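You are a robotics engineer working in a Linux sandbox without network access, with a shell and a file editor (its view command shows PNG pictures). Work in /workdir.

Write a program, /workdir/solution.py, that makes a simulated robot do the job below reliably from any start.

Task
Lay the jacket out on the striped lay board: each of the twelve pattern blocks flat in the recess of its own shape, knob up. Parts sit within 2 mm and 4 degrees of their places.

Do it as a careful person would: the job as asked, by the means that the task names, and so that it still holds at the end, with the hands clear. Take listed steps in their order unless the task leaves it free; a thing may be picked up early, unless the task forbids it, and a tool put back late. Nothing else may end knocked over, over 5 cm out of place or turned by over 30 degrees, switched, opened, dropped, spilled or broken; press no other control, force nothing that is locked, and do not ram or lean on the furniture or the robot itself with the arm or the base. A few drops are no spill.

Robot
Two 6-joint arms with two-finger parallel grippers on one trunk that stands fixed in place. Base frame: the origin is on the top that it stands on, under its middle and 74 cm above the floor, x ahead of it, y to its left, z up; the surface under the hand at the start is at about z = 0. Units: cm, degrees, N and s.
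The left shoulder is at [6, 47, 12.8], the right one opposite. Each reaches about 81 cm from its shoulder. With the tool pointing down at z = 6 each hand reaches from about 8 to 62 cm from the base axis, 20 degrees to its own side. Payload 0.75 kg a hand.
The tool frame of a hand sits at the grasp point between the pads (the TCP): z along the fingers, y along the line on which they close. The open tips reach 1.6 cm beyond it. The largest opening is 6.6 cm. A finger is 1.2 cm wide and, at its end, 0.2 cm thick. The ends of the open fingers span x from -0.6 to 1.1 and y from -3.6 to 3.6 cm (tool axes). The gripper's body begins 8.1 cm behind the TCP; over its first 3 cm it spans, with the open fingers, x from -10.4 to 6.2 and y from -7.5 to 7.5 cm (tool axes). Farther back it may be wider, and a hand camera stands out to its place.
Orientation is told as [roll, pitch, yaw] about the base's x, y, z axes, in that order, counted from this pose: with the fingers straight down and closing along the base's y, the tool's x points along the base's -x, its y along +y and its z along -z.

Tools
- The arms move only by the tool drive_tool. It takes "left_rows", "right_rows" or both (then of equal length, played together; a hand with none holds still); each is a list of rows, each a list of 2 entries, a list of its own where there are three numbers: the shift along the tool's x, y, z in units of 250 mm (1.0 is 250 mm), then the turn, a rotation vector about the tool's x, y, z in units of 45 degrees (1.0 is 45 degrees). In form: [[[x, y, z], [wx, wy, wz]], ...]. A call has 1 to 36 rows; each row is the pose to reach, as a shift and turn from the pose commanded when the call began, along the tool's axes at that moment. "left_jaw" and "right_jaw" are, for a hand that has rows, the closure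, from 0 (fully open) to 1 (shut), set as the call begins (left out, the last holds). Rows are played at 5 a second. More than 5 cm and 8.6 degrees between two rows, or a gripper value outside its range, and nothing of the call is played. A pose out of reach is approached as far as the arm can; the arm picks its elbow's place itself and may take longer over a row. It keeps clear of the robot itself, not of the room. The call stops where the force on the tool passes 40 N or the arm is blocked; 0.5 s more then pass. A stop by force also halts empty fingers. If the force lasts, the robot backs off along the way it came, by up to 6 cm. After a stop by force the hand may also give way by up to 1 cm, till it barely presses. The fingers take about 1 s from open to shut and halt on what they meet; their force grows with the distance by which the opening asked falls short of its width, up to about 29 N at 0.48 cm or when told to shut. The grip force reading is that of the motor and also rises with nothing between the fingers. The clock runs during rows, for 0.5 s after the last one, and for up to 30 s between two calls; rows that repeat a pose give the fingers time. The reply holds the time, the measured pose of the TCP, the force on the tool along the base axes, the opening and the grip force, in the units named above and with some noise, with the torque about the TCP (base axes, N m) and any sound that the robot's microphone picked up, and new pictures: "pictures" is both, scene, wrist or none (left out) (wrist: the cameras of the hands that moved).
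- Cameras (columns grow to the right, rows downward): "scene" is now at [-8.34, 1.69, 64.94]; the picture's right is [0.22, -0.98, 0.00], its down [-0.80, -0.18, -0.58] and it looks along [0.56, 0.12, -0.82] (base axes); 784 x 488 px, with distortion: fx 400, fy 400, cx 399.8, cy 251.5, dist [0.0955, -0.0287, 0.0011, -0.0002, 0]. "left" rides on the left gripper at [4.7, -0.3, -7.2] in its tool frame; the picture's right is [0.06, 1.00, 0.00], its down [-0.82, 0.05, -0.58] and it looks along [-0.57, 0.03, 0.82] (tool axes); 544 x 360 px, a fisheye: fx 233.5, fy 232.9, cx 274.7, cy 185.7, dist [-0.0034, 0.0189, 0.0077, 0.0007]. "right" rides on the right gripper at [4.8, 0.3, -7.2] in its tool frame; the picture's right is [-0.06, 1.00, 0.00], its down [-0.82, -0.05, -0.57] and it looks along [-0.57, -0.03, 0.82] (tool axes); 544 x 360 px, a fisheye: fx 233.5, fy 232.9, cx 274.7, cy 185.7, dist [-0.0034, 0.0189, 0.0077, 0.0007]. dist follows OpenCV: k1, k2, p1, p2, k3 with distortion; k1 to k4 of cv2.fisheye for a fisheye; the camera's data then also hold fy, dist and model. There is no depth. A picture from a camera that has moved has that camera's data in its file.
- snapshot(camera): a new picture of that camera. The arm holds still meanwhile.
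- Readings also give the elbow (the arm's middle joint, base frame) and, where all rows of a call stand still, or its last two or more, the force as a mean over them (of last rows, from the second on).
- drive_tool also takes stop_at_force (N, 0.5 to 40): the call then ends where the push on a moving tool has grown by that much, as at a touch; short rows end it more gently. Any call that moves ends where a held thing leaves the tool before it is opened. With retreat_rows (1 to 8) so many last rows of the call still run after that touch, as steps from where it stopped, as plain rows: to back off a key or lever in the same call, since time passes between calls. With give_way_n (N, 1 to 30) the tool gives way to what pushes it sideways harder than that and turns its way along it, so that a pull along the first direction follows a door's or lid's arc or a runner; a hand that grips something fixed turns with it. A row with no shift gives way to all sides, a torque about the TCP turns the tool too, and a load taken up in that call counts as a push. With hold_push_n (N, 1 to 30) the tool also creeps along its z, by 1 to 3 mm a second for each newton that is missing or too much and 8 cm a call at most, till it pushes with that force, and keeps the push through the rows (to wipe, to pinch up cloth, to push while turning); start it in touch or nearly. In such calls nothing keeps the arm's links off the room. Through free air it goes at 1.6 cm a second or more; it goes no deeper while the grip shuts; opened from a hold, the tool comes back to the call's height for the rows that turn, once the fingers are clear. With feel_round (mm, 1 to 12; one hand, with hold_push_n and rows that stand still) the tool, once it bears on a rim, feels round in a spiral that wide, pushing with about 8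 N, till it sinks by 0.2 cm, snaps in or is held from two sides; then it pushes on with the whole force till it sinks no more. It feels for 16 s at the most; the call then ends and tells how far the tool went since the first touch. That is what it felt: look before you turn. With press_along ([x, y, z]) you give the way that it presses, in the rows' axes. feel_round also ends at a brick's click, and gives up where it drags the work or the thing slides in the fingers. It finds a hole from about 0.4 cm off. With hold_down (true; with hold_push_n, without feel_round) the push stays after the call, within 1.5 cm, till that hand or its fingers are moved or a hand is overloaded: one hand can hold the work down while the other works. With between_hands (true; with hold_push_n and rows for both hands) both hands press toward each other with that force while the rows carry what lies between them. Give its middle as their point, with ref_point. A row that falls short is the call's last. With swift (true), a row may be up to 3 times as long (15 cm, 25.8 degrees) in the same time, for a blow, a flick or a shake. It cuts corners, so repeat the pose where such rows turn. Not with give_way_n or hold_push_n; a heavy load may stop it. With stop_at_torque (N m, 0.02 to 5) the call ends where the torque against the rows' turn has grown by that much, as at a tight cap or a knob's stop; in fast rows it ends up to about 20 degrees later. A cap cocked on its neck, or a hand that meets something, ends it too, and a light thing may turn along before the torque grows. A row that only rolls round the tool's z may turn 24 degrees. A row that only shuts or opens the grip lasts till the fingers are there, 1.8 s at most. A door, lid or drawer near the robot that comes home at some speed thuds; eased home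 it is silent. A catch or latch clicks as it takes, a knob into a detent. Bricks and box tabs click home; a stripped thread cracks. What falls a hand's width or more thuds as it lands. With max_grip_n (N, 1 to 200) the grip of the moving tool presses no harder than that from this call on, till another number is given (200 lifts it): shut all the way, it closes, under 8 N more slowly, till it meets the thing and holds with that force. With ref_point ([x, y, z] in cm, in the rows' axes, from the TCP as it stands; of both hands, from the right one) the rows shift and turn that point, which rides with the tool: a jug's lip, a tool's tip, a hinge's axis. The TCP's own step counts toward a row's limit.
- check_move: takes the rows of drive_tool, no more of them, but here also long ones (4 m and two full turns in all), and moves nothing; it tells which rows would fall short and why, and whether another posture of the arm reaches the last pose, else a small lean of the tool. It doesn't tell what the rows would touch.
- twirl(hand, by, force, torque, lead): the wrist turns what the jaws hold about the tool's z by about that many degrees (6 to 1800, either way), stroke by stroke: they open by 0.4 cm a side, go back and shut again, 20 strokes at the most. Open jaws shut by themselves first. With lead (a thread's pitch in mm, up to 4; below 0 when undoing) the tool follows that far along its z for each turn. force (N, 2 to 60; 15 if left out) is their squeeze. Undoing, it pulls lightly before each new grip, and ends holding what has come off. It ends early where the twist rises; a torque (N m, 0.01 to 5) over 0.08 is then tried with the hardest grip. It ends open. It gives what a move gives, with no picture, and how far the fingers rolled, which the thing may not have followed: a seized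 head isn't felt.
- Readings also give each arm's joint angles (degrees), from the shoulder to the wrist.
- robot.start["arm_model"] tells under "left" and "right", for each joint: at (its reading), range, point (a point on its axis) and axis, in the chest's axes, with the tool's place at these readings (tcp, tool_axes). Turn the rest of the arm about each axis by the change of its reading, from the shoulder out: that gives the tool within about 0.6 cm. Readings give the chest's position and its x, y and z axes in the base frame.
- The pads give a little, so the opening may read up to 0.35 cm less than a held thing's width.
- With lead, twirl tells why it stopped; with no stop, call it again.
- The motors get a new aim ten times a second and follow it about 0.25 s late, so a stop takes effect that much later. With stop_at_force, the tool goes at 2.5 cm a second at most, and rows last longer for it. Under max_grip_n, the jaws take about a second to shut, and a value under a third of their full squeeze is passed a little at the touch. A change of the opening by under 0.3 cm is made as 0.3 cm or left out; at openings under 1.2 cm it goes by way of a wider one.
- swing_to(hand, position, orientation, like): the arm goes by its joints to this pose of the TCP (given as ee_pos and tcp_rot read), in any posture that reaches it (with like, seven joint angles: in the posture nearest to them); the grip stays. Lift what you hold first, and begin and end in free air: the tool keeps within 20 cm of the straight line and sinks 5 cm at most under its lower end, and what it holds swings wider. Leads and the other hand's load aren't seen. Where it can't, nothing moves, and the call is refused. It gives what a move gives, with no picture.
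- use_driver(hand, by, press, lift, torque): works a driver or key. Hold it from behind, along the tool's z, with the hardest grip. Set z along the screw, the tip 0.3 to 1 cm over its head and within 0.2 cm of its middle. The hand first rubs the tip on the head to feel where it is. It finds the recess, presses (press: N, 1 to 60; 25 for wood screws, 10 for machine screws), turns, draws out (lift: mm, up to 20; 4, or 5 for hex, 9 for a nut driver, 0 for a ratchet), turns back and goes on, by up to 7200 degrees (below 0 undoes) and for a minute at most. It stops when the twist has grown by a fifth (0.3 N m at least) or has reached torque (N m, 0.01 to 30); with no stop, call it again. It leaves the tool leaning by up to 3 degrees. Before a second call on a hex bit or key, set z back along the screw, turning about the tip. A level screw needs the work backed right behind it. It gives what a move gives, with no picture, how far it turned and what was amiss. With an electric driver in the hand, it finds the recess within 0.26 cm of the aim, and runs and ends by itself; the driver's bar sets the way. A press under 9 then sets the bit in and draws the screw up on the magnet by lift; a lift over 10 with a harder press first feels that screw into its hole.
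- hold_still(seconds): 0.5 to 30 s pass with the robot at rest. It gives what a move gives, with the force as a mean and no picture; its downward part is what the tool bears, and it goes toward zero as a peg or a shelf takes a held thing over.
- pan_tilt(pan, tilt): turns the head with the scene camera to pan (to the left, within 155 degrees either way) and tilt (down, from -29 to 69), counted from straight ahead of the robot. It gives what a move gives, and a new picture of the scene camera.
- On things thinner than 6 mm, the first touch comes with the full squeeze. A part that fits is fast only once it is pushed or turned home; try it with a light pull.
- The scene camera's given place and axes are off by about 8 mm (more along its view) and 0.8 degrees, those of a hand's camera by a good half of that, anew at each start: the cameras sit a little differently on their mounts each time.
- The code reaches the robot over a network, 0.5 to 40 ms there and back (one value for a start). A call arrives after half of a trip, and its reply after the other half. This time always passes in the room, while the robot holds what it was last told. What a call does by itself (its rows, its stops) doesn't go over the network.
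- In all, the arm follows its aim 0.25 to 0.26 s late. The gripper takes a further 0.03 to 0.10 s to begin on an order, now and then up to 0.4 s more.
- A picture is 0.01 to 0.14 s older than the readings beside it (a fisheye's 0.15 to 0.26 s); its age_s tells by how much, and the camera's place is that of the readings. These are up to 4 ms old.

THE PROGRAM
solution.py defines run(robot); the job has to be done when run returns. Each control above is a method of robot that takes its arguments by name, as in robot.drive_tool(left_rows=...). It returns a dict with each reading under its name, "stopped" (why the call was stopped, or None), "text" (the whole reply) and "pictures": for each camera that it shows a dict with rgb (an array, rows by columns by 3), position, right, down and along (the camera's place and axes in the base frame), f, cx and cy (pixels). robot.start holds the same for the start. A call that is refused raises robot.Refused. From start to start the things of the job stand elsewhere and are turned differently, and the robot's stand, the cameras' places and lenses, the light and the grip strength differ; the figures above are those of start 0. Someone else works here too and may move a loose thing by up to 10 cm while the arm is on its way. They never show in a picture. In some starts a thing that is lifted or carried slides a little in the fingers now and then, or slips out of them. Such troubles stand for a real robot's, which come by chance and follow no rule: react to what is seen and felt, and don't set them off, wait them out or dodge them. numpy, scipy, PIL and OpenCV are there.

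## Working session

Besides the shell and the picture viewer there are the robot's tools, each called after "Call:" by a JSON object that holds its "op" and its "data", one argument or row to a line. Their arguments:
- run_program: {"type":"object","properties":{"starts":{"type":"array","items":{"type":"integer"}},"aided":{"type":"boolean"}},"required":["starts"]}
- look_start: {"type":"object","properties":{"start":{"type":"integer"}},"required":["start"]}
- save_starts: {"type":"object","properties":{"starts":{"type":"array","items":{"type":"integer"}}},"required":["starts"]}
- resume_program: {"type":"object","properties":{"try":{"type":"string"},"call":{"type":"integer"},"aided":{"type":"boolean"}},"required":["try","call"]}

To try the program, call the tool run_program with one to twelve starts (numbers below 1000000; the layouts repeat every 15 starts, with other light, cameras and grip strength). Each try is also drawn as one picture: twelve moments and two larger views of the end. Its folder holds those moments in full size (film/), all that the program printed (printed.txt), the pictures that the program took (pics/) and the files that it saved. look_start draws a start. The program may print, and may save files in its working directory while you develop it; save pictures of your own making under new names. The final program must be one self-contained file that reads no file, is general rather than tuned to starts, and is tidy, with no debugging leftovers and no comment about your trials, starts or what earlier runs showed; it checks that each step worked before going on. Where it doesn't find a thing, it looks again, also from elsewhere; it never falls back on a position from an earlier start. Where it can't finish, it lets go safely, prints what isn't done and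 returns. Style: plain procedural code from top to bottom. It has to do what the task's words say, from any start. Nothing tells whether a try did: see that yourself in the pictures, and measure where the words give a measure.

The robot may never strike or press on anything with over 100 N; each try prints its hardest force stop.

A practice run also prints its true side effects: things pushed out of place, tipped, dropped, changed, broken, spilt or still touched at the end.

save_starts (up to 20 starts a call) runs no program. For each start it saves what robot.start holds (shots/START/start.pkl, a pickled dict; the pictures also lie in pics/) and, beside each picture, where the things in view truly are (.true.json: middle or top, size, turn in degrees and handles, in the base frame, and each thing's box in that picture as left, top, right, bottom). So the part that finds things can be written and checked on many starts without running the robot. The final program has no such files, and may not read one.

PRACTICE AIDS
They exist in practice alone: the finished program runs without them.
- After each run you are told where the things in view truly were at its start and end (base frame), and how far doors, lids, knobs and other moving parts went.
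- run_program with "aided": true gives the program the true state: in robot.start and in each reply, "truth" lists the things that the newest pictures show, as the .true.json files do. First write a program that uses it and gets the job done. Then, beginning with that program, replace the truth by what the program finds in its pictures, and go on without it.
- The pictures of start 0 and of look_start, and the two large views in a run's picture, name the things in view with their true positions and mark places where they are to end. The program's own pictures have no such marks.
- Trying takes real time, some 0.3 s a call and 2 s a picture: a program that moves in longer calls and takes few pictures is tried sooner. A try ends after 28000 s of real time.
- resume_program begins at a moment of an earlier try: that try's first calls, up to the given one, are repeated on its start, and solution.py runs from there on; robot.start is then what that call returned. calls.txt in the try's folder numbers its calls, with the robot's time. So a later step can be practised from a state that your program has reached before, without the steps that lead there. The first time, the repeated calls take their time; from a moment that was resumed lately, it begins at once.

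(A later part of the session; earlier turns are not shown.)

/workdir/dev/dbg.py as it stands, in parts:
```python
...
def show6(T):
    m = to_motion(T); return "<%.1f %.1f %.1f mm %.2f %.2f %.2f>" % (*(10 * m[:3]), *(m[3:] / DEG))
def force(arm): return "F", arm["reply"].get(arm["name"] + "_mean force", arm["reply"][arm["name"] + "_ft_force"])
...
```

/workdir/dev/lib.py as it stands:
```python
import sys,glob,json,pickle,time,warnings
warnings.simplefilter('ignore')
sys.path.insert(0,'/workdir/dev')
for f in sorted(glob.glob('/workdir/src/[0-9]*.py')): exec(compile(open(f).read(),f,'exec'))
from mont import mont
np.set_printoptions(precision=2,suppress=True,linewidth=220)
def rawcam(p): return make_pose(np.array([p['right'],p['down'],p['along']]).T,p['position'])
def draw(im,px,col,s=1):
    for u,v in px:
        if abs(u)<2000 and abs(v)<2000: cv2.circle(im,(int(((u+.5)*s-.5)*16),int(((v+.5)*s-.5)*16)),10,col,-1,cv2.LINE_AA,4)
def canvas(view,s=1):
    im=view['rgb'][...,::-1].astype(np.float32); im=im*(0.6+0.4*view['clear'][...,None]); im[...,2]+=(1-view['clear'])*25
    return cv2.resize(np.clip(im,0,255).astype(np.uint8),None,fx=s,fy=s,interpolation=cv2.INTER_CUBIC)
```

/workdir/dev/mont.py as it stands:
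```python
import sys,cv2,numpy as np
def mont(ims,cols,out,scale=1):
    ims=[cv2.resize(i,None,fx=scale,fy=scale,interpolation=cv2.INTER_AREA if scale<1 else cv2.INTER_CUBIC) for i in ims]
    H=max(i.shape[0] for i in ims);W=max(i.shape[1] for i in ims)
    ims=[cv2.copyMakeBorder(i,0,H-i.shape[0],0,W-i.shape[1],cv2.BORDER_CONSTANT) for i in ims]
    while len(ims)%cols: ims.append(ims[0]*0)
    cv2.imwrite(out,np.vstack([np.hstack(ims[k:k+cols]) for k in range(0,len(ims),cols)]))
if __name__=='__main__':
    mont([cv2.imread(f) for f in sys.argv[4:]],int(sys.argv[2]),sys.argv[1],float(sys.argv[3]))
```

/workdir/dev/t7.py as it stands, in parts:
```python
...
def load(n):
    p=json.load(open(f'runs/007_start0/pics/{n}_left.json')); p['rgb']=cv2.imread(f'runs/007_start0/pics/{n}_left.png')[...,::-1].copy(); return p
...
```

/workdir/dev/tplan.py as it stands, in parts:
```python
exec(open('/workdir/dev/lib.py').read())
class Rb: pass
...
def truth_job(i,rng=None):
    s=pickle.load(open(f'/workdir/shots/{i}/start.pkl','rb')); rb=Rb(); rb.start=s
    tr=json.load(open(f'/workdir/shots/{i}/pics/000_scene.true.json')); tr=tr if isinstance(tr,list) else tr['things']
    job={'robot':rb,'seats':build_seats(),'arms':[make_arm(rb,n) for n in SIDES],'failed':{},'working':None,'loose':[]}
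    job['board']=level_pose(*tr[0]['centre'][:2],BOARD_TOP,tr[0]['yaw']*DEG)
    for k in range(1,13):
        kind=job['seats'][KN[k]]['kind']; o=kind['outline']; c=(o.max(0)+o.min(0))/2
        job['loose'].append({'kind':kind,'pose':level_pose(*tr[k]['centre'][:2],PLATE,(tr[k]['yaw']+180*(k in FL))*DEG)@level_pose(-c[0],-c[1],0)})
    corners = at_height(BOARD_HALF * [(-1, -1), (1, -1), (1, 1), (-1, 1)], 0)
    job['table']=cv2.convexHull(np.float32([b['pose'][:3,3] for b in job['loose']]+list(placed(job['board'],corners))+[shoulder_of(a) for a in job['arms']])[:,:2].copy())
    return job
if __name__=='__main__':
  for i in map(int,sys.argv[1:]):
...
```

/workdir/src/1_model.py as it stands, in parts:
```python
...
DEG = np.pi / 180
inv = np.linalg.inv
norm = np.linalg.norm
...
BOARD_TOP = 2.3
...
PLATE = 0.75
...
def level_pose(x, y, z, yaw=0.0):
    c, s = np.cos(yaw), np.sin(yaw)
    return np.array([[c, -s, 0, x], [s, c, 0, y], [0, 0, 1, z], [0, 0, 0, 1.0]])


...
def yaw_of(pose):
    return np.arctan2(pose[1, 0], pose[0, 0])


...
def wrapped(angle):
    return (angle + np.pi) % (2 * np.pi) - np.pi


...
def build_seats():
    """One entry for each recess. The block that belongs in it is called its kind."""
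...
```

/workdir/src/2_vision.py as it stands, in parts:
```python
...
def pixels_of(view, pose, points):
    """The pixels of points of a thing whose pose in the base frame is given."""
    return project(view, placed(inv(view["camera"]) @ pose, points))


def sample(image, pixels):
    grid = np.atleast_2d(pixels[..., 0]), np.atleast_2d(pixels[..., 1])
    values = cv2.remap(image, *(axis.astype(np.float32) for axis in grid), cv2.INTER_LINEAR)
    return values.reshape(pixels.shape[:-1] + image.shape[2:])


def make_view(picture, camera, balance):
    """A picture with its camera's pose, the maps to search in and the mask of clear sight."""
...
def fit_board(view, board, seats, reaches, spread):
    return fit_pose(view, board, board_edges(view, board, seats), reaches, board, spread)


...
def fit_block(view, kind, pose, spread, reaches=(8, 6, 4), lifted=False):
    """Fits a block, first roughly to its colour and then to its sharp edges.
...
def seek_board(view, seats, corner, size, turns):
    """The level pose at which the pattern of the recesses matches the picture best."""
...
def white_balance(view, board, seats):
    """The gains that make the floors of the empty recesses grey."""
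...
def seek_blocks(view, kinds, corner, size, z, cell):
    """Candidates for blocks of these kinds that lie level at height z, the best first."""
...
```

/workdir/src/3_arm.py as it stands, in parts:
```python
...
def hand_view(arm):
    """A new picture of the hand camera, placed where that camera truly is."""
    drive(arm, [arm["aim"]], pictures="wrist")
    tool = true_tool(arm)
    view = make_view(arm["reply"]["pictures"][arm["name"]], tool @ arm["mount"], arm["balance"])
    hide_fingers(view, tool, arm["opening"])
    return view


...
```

Call:
{"op": "save_starts", "data": {
  "starts": [15,16,17,18,19,20,21,22,23,24,25,26,27,28,29,30,31,32,33,34]
}}

```text
shots/15: start.pkl, pics/000_scene.true.json, pics/000_right.true.json, pics/000_left.true.json
shots/16: start.pkl, pics/000_scene.true.json, pics/000_right.true.json, pics/000_left.true.json
shots/17: start.pkl, pics/000_scene.true.json, pics/000_right.true.json, pics/000_left.true.json
shots/18: start.pkl, pics/000_scene.true.json, pics/000_right.true.json, pics/000_left.true.json
shots/19: start.pkl, pics/000_scene.true.json, pics/000_right.true.json, pics/000_left.true.json
shots/20: start.pkl, pics/000_scene.true.json, pics/000_right.true.json, pics/000_left.true.json
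shots/21: start.pkl, pics/000_scene.true.json, pics/000_right.true.json, pics/000_left.true.json
shots/22: start.pkl, pics/000_scene.true.json, pics/000_right.true.json, pics/000_left.true.json
shots/23: start.pkl, pics/000_scene.true.json, pics/000_right.true.json, pics/000_left.true.json
shots/24: start.pkl, pics/000_scene.true.json, pics/000_right.true.json, pics/000_left.true.json
shots/25: start.pkl, pics/000_scene.true.json, pics/000_right.true.json, pics/000_left.true.json
shots/26: start.pkl, pics/000_scene.true.json, pics/000_right.true.json, pics/000_left.true.json
shots/27: start.pkl, pics/000_scene.true.json, pics/000_right.true.json, pics/000_left.true.json
shots/28: start.pkl, pics/000_scene.true.json, pics/000_right.true.json, pics/000_left.true.json
shots/29: start.pkl, pics/000_scene.true.json, pics/000_right.true.json, pics/000_left.true.json
shots/30: start.pkl, pics/000_scene.true.json, pics/000_right.true.json, pics/000_left.true.json
shots/31: start.pkl, pics/000_scene.true.json, pics/000_right.true.json, pics/000_left.true.json
shots/32: start.pkl, pics/000_scene.true.json, pics/000_right.true.json, pics/000_left.true.json
shots/33: start.pkl, pics/000_scene.true.json, pics/000_right.true.json, pics/000_left.true.json
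shots/34: start.pkl, pics/000_scene.true.json, pics/000_right.true.json, pics/000_left.true.json
```

Call:
{"op": "save_starts", "data": {
  "starts": [35,36,37,38,39,40,41,42,43,44,45,46,47,48,49,50,51,52,53,54]
}}

```text
shots/35: start.pkl, pics/000_scene.true.json, pics/000_right.true.json, pics/000_left.true.json
shots/36: start.pkl, pics/000_scene.true.json, pics/000_right.true.json, pics/000_left.true.json
shots/37: start.pkl, pics/000_scene.true.json, pics/000_right.true.json, pics/000_left.true.json
shots/38: start.pkl, pics/000_scene.true.json, pics/000_right.true.json, pics/000_left.true.json
shots/39: start.pkl, pics/000_scene.true.json, pics/000_right.true.json, pics/000_left.true.json
shots/40: start.pkl, pics/000_scene.true.json, pics/000_right.true.json, pics/000_left.true.json
shots/41: start.pkl, pics/000_scene.true.json, pics/000_right.true.json, pics/000_left.true.json
shots/42: start.pkl, pics/000_scene.true.json, pics/000_right.true.json, pics/000_left.true.json
shots/43: start.pkl, pics/000_scene.true.json, pics/000_right.true.json, pics/000_left.true.json
shots/44: start.pkl, pics/000_scene.true.json, pics/000_right.true.json, pics/000_left.true.json
shots/45: start.pkl, pics/000_scene.true.json, pics/000_right.true.json, pics/000_left.true.json
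shots/46: start.pkl, pics/000_scene.true.json, pics/000_right.true.json, pics/000_left.true.json
shots/47: start.pkl, pics/000_scene.true.json, pics/000_right.true.json, pics/000_left.true.json
shots/48: start.pkl, pics/000_scene.true.json, pics/000_right.true.json, pics/000_left.true.json
shots/49: start.pkl, pics/000_scene.true.json, pics/000_right.true.json, pics/000_left.true.json
shots/50: start.pkl, pics/000_scene.true.json, pics/000_right.true.json, pics/000_left.true.json
shots/51: start.pkl, pics/000_scene.true.json, pics/000_right.true.json, pics/000_left.true.json
shots/52: start.pkl, pics/000_scene.true.json, pics/000_right.true.json, pics/000_left.true.json
shots/53: start.pkl, pics/000_scene.true.json, pics/000_right.true.json, pics/000_left.true.json
shots/54: start.pkl, pics/000_scene.true.json, pics/000_right.true.json, pics/000_left.true.json
```

```bash
cd /workdir; ls runs/009_start4/pics/*scene.png runs/009_start2/pics/*scene.png | tr '\n' ' '; ls runs/009_start4/pics/*.png | tail -22 | xargs -n1 basename | tr '\n' ' '; python3 - <<'E'
import cv2,glob,numpy as np
ims=[]
for r in ('009_start4','009_start2','009_start1','009_start3'):
    f=sorted(glob.glob(f'runs/{r}/pics/*scene.png'))[2]; im=cv2.imread(f)[100:220,210:610]
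    ims.append(cv2.resize(im,None,fx=3,fy=3,interpolation=cv2.INTER_CUBIC))
cv2.imwrite('v/a.png',np.vstack(ims))
E
```

```text
runs/009_start2/pics/000_scene.png runs/009_start2/pics/003_scene.png runs/009_start2/pics/038_scene.png runs/009_start2/pics/386_scene.png runs/009_start2/pics/438_scene.png runs/009_start4/pics/000_scene.png runs/009_start4/pics/003_scene.png runs/009_start4/pics/038_scene.png runs/009_start4/pics/039_scene.png runs/009_start4/pics/040_scene.png runs/009_start4/pics/041_scene.png runs/009_start4/pics/042_scene.png runs/009_start4/pics/043_scene.png runs/009_start4/pics/141_scene.png runs/009_start4/pics/142_scene.png runs/009_start4/pics/143_scene.png runs/009_start4/pics/144_scene.png runs/009_start4/pics/145_scene.png runs/009_start4/pics/217_scene.png runs/009_start4/pics/224_scene.png runs/009_start4/pics/264_scene.png runs/009_start4/pics/331_scene.png runs/009_start4/pics/345_scene.png runs/009_start4/pics/352_scene.png runs/009_start4/pics/353_scene.png runs/009_start4/pics/367_scene.png 270_left.png 276_left.png 278_left.png 289_left.png 291_left.png 293_left.png 301_left.png 306_left.png 320_left.png 325_left.png 331_scene.png 333_left.png 336_right.png 339_left.png 345_scene.png 347_left.png 352_scene.png 353_scene.png 355_left.png 358_right.png 361_left.png 367_scene.png 
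```

View /workdir/v/a.png

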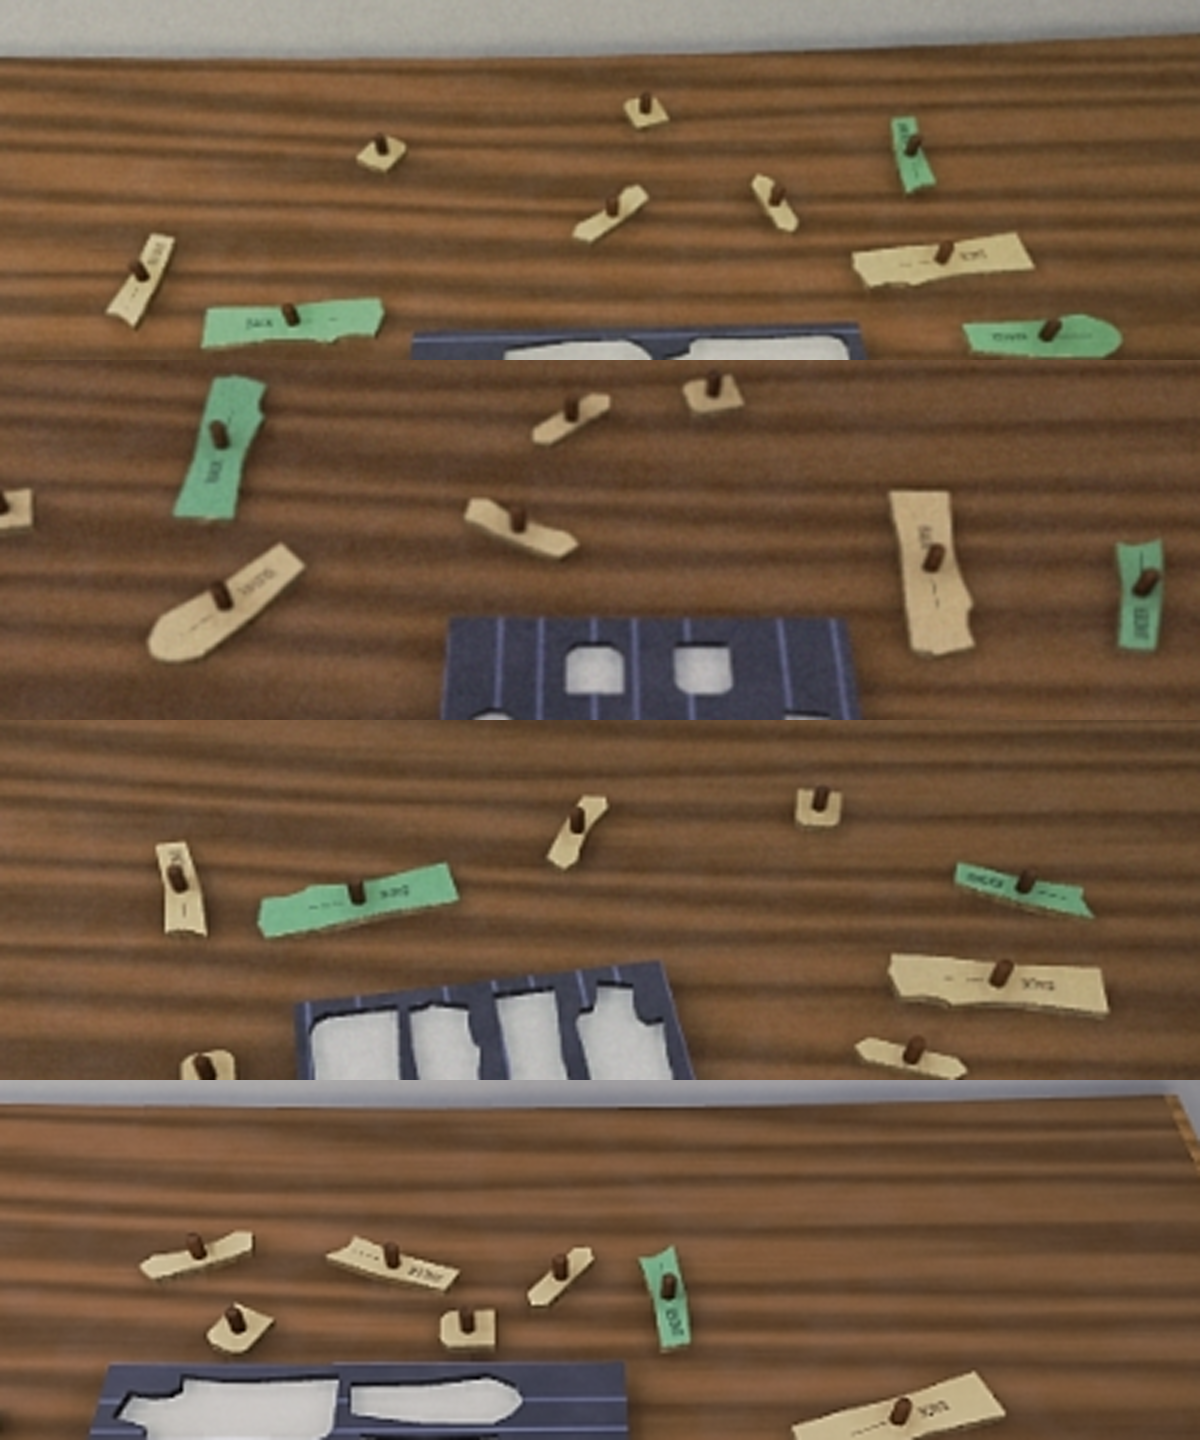

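```bash
cd /workdir; cat > dev/t21.py <<'E'
exec(open('/workdir/dev/lib.py').read())
KN={1:0,4:1,2:2,3:3,5:4,10:5,6:6,9:7,7:8,8:9,11:10,12:11}
FL={2,5,9,4,11,12}
seats=build_seats(); kinds=[s['kind'] for s in seats[:11]]
def truth(i):
    tr=json.load(open(f'/workdir/shots/{i}/pics/000_scene.true.json')); tr=tr if isinstance(tr,list) else tr['things']
    if len(tr)<13:
        tr=json.load(open(f'/workdir/shots/{i%15}/pics/000_scene.true.json')); tr=tr if isinstance(tr,list) else tr['things']
    B=level_pose(*tr[0]['centre'][:2],BOARD_TOP,tr[0]['yaw']*DEG); out=[]
    for k in range(1,13):
        kind=seats[KN[k]]['kind']; o=kind['outline']; c=(o.max(0)+o.min(0))/2
        out.append({'kind':kind,'pose':level_pose(*tr[k]['centre'][:2],PLATE,(tr[k]['yaw']+180*(k in FL))*DEG)@level_pose(-c[0],-c[1],0)})
    return B,out
def pic(f):
    p=json.load(open(f[:-4]+'.json')); p['rgb']=cv2.imread(f)[...,::-1].copy(); return p
def head(i,p=None):
    p=p or pickle.load(open(f'/workdir/shots/{i}/start.pkl','rb'))['pictures']['scene']; B,T=truth(i)
    v=make_view(p,rawcam(p),[1,1,1]); b=seek_board(v,seats,B[:2,3]-30,(60,60),yaw_of(B)+np.arange(-6,7,2)*DEG); f=fit_board(v,b,seats,(5,4,3,2,2),[2,2,2,.03,.03,.06])
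    return make_view(p,B@inv(f['pose'])@rawcam(p),white_balance(v,f['pose'],seats)),B,T
def knob_dark(view,kind,pose):
    knob=sample(view['bright'],pixels_of(view,pose,[(0,0,z) for z in (.5,.8,1.1)])).mean()
    top=np.median(sample(view['bright'],pixels_of(view,pose,kind['edge'][0]*.75)))
    return knob/top
if __name__=='__main__':
    rows=[]
    for i in map(int,sys.argv[1:]):
        v,B,T=head(i); t0=time.time()
        c=[k for k in seek_blocks(v,kinds,(-35,-70),(120,140),PLATE,.25) if k['rank']>.25]; t1=time.time()
        for k in c:
            f=fit_block(v,k['kind'],k['pose'],[.6,.6,.01,.002,.002,6*DEG],(3,))
            t=min(T,key=lambda t:norm(t['pose'][:2,3]-f['pose'][:2,3])); d=norm(t['pose'][:2,3]-f['pose'][:2,3])
            dy=abs(wrapped(yaw_of(f['pose'])-yaw_of(t['pose'])))/DEG
            if 'belt' in t['kind']['name']: dy=min(dy,180-dy)
            rows.append((i,[x is t for x in T].index(True) if d<6 else -1,k['kind']['name'],t['kind']['name'],d,dy,k['score'],k['rank'],f['share'],f['count'],knob_dark(v,k['kind'],f['pose']),*f['pose'][:2,3]))
        print(i,len(c),'%.1f %.1f'%(t1-t0,time.time()-t1),flush=True)
    pickle.dump(rows,open(f'/tmp/rows{sys.argv[1]}.pkl','wb'))
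E
rm -f /tmp/rows*.pkl; (OMP_NUM_THREADS=1 python3 dev/t21.py $(seq 0 27) & OMP_NUM_THREADS=1 python3 dev/t21.py $(seq 28 54); wait) | tr '\n' ';'; cat > dev/t22.py <<'E'
import pickle,glob,numpy as np
R=sum((pickle.load(open(f,'rb')) for f in glob.glob('/tmp/rows*.pkl')),[])
good=[r for r in R if r[1]>=0 and r[2]==r[3] and r[4]<1.5 and r[5]<15]; ph=[r for r in R if r[1]<0]; wr=[r for r in R if r[1]>=0 and r[2]!=r[3]]
for n,S in (('good',good),('phantom',ph),('wrong',wr)):
    print(n,len(S))
    for k,nm in ((4,'d'),(6,'score'),(7,'rank'),(8,'share'),(10,'knob')): print('  ',nm,np.round(np.percentile([r[k] for r in S],[0,2,10,50,90,98,100]),2))
for nm,fn in (('rank',lambda r:r[7]),('share',lambda r:r[8]),('sum',lambda r:r[7]+r[8]),('sum2',lambda r:r[7]+2*r[8]),('sumk',lambda r:r[7]+2*r[8]-2*max(0,r[10]-.35))):
    n=k=o=0
    for key in {(r[0],r[1]) for r in R if r[1]>=0}:
        b=max((r for r in R if (r[0],r[1])==key),key=fn)
        if any((g[0],g[1])==key and g[8]>.7 for g in good): n+=1; k+=b[2]==b[3]; o+=b in good
    print(nm,n,k,o)
print(sorted([(round(r[8],2),round(r[7],2),round(r[10],2),r[0],r[2],round(r[11]),round(r[12])) for r in ph])[-15:])
E
echo; python3 dev/t22.py | sed 's/np.float[0-9]*//g'
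```

```text
0 110 4.9 0.9;28 127 5.5 1.1;1 97 3.7 0.8;29 106 3.7 0.7;2 94 2.7 0.7;30 86 2.4 0.6;31 90 2.7 0.6;3 118 4.1 0.8;32 108 3.9 0.8;4 96 3.9 0.7;5 87 3.0 0.6;33 119 4.2 0.8;6 80 3.4 0.7;34 112 4.1 0.7;7 90 3.0 0.9;35 98 3.4 0.7;8 94 2.8 0.6;36 104 3.4 0.7;9 104 4.5 0.8;37 98 4.2 0.7;10 111 4.5 0.7;38 87 3.2 0.6;39 97 3.3 0.7;11 116 5.4 0.8;12 83 2.7 0.6;40 134 5.0 1.0;41 101 3.5 0.7;13 119 4.1 0.8;42 87 2.8 0.7;14 112 3.6 1.0;15 81 2.4 0.6;43 131 5.4 0.9;16 96 2.8 0.6;44 95 2.8 0.6;17 109 3.2 0.8;45 120 4.7 0.9;18 105 3.1 0.7;46 92 2.6 0.6;19 92 2.8 0.6;47 101 3.1 0.8;20 104 3.0 0.8;21 79 2.5 0.6;48 106 3.3 0.7;22 108 3.6 0.7;49 113 3.8 0.8;23 92 3.8 0.7;50 94 3.9 0.8;51 89 3.0 0.6;24 114 4.3 0.8;52 94 2.9 0.6;25 96 2.8 0.6;53 93 3.7 0.7;26 107 4.3 0.8;54 91 3.2 0.7;27 94 3.4 0.7;
good 649
   d [0.01 0.02 0.06 0.17 0.32 0.43 1.21]
   score [0.37 0.49 0.59 0.73 0.86 0.9  0.91]
   rank [0.27 0.39 0.56 0.72 0.86 0.9  0.91]
   share [0.31 0.59 0.86 0.99 1.   1.   1.  ]
   knob [0.1  0.18 0.21 0.27 0.35 0.49 0.88]
phantom 302
   d [ 6.01  6.83 19.39 34.31 40.22 41.66 45.51]
   score [0.25 0.27 0.29 0.37 0.48 0.55 0.62]
   rank [0.25 0.25 0.27 0.31 0.42 0.52 0.59]
   share [0.01 0.02 0.08 0.24 0.41 0.53 0.65]
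   knob [0.49 0.68 0.85 1.   1.06 1.22 2.07]
wrong 4029
   d [0.02 0.22 0.6  1.69 3.57 4.39 5.88]
   score [0.25 0.3  0.39 0.51 0.63 0.68 0.73]
   rank [0.25 0.25 0.28 0.42 0.58 0.64 0.72]
   share [0.   0.09 0.18 0.37 0.55 0.65 0.85]
   knob [0.16 0.24 0.41 0.94 1.26 1.68 2.52]
rank 558 519 513
share 558 556 554
sum 558 557 555
sum2 558 557 555
sumk 558 558 556
[((0.45), (0.33), (1.01), 43, 'tan sleeve', 67, 32), ((0.45), (0.37), (1.03), 10, 'tan collar', 61, 59), ((0.45), (0.39), (0.86), 28, 'tan undersleeve', 66, 44), ((0.46), (0.25), (0.67), 10, 'tan undersleeve', 60, 59), ((0.46), (0.31), (1.01), 43, 'green sleeve', 71, 51), ((0.47), (0.31), (1.01), 13, 'tan collar', 66, -3), ((0.48), (0.56), (1.01), 43, 'tan belt', 66, 30), ((0.48), (0.56), (1.01), 43, 'tan belt', 66, 30), ((0.53), 0.59, (1.02), 43, 'tan collar', 66, 31), ((0.6), (0.28), (0.58), 51, 'tan belt', 73, -24), ((0.6), (0.28), (0.58), 51, 'tan belt', 73, -24), ((0.61), 0.3, (1.18), 33, 'tan belt', -12, 32), ((0.61), 0.3, (1.18), 33, 'tan belt', -12, 32), ((0.65), (0.32), (0.95), 1, 'tan belt', -7, 8), ((0.65), (0.32), (0.95), 1, 'tan belt', -7, 8)]
```

```bash
cd /workdir; ls runs/009_start2/pics/*.png | xargs -n1 basename | tr '\n' ' ' | grep -o "37[0-9]_.*39[0-9]_right.png"; python3 dev/mont.py v/a.png 2 1.3 runs/009_start2/pics/380_right.png runs/009_start2/pics/388_right.png runs/009_start2/pics/393_right.png runs/009_start4/pics/355_left.png
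```

```text
379_right.png 381_right.png 386_scene.png 388_right.png 393_right.png[ WARN:0@0.008] global loadsave.cpp:275 findDecoder imread_('runs/009_start2/pics/380_right.png'): can't open/read file: check file path/integrity
Traceback (most recent call last):
  File "/workdir/dev/mont.py", line 9, in <module>
    mont([cv2.imread(f) for f in sys.argv[4:]],int(sys.argv[2]),sys.argv[1],float(sys.argv[3]))
    ~~~~^^^^^^^^^^^^^^^^^^^^^^^^^^^^^^^^^^^^^^^^^^^^^^^^^^^^^^^^^^^^^^^^^^^^^^^^^^^^^^^^^^^^^^^
  File "/workdir/dev/mont.py", line 3, in mont
    ims=[cv2.resize(i,None,fx=scale,fy=scale,interpolation=cv2.INTER_AREA if scale<1 else cv2.INTER_CUBIC) for i in ims]
         ~~~~~~~~~~^^^^^^^^^^^^^^^^^^^^^^^^^^^^^^^^^^^^^^^^^^^^^^^^^^^^^^^^^^^^^^^^^^^^^^^^^^^^^^^^^^^^^^^
cv2.error: OpenCV(4.12.0) /io/opencv/modules/imgproc/src/resize.cpp:4208: error: (-215:Assertion failed) !ssize.empty() in function 'resize'
```

```bash
cd /workdir; python3 dev/mont.py v/a.png 2 1.3 runs/009_start2/pics/381_right.png runs/009_start2/pics/388_right.png runs/009_start2/pics/393_right.png runs/009_start4/pics/355_left.png
```

```text
(no output)
```

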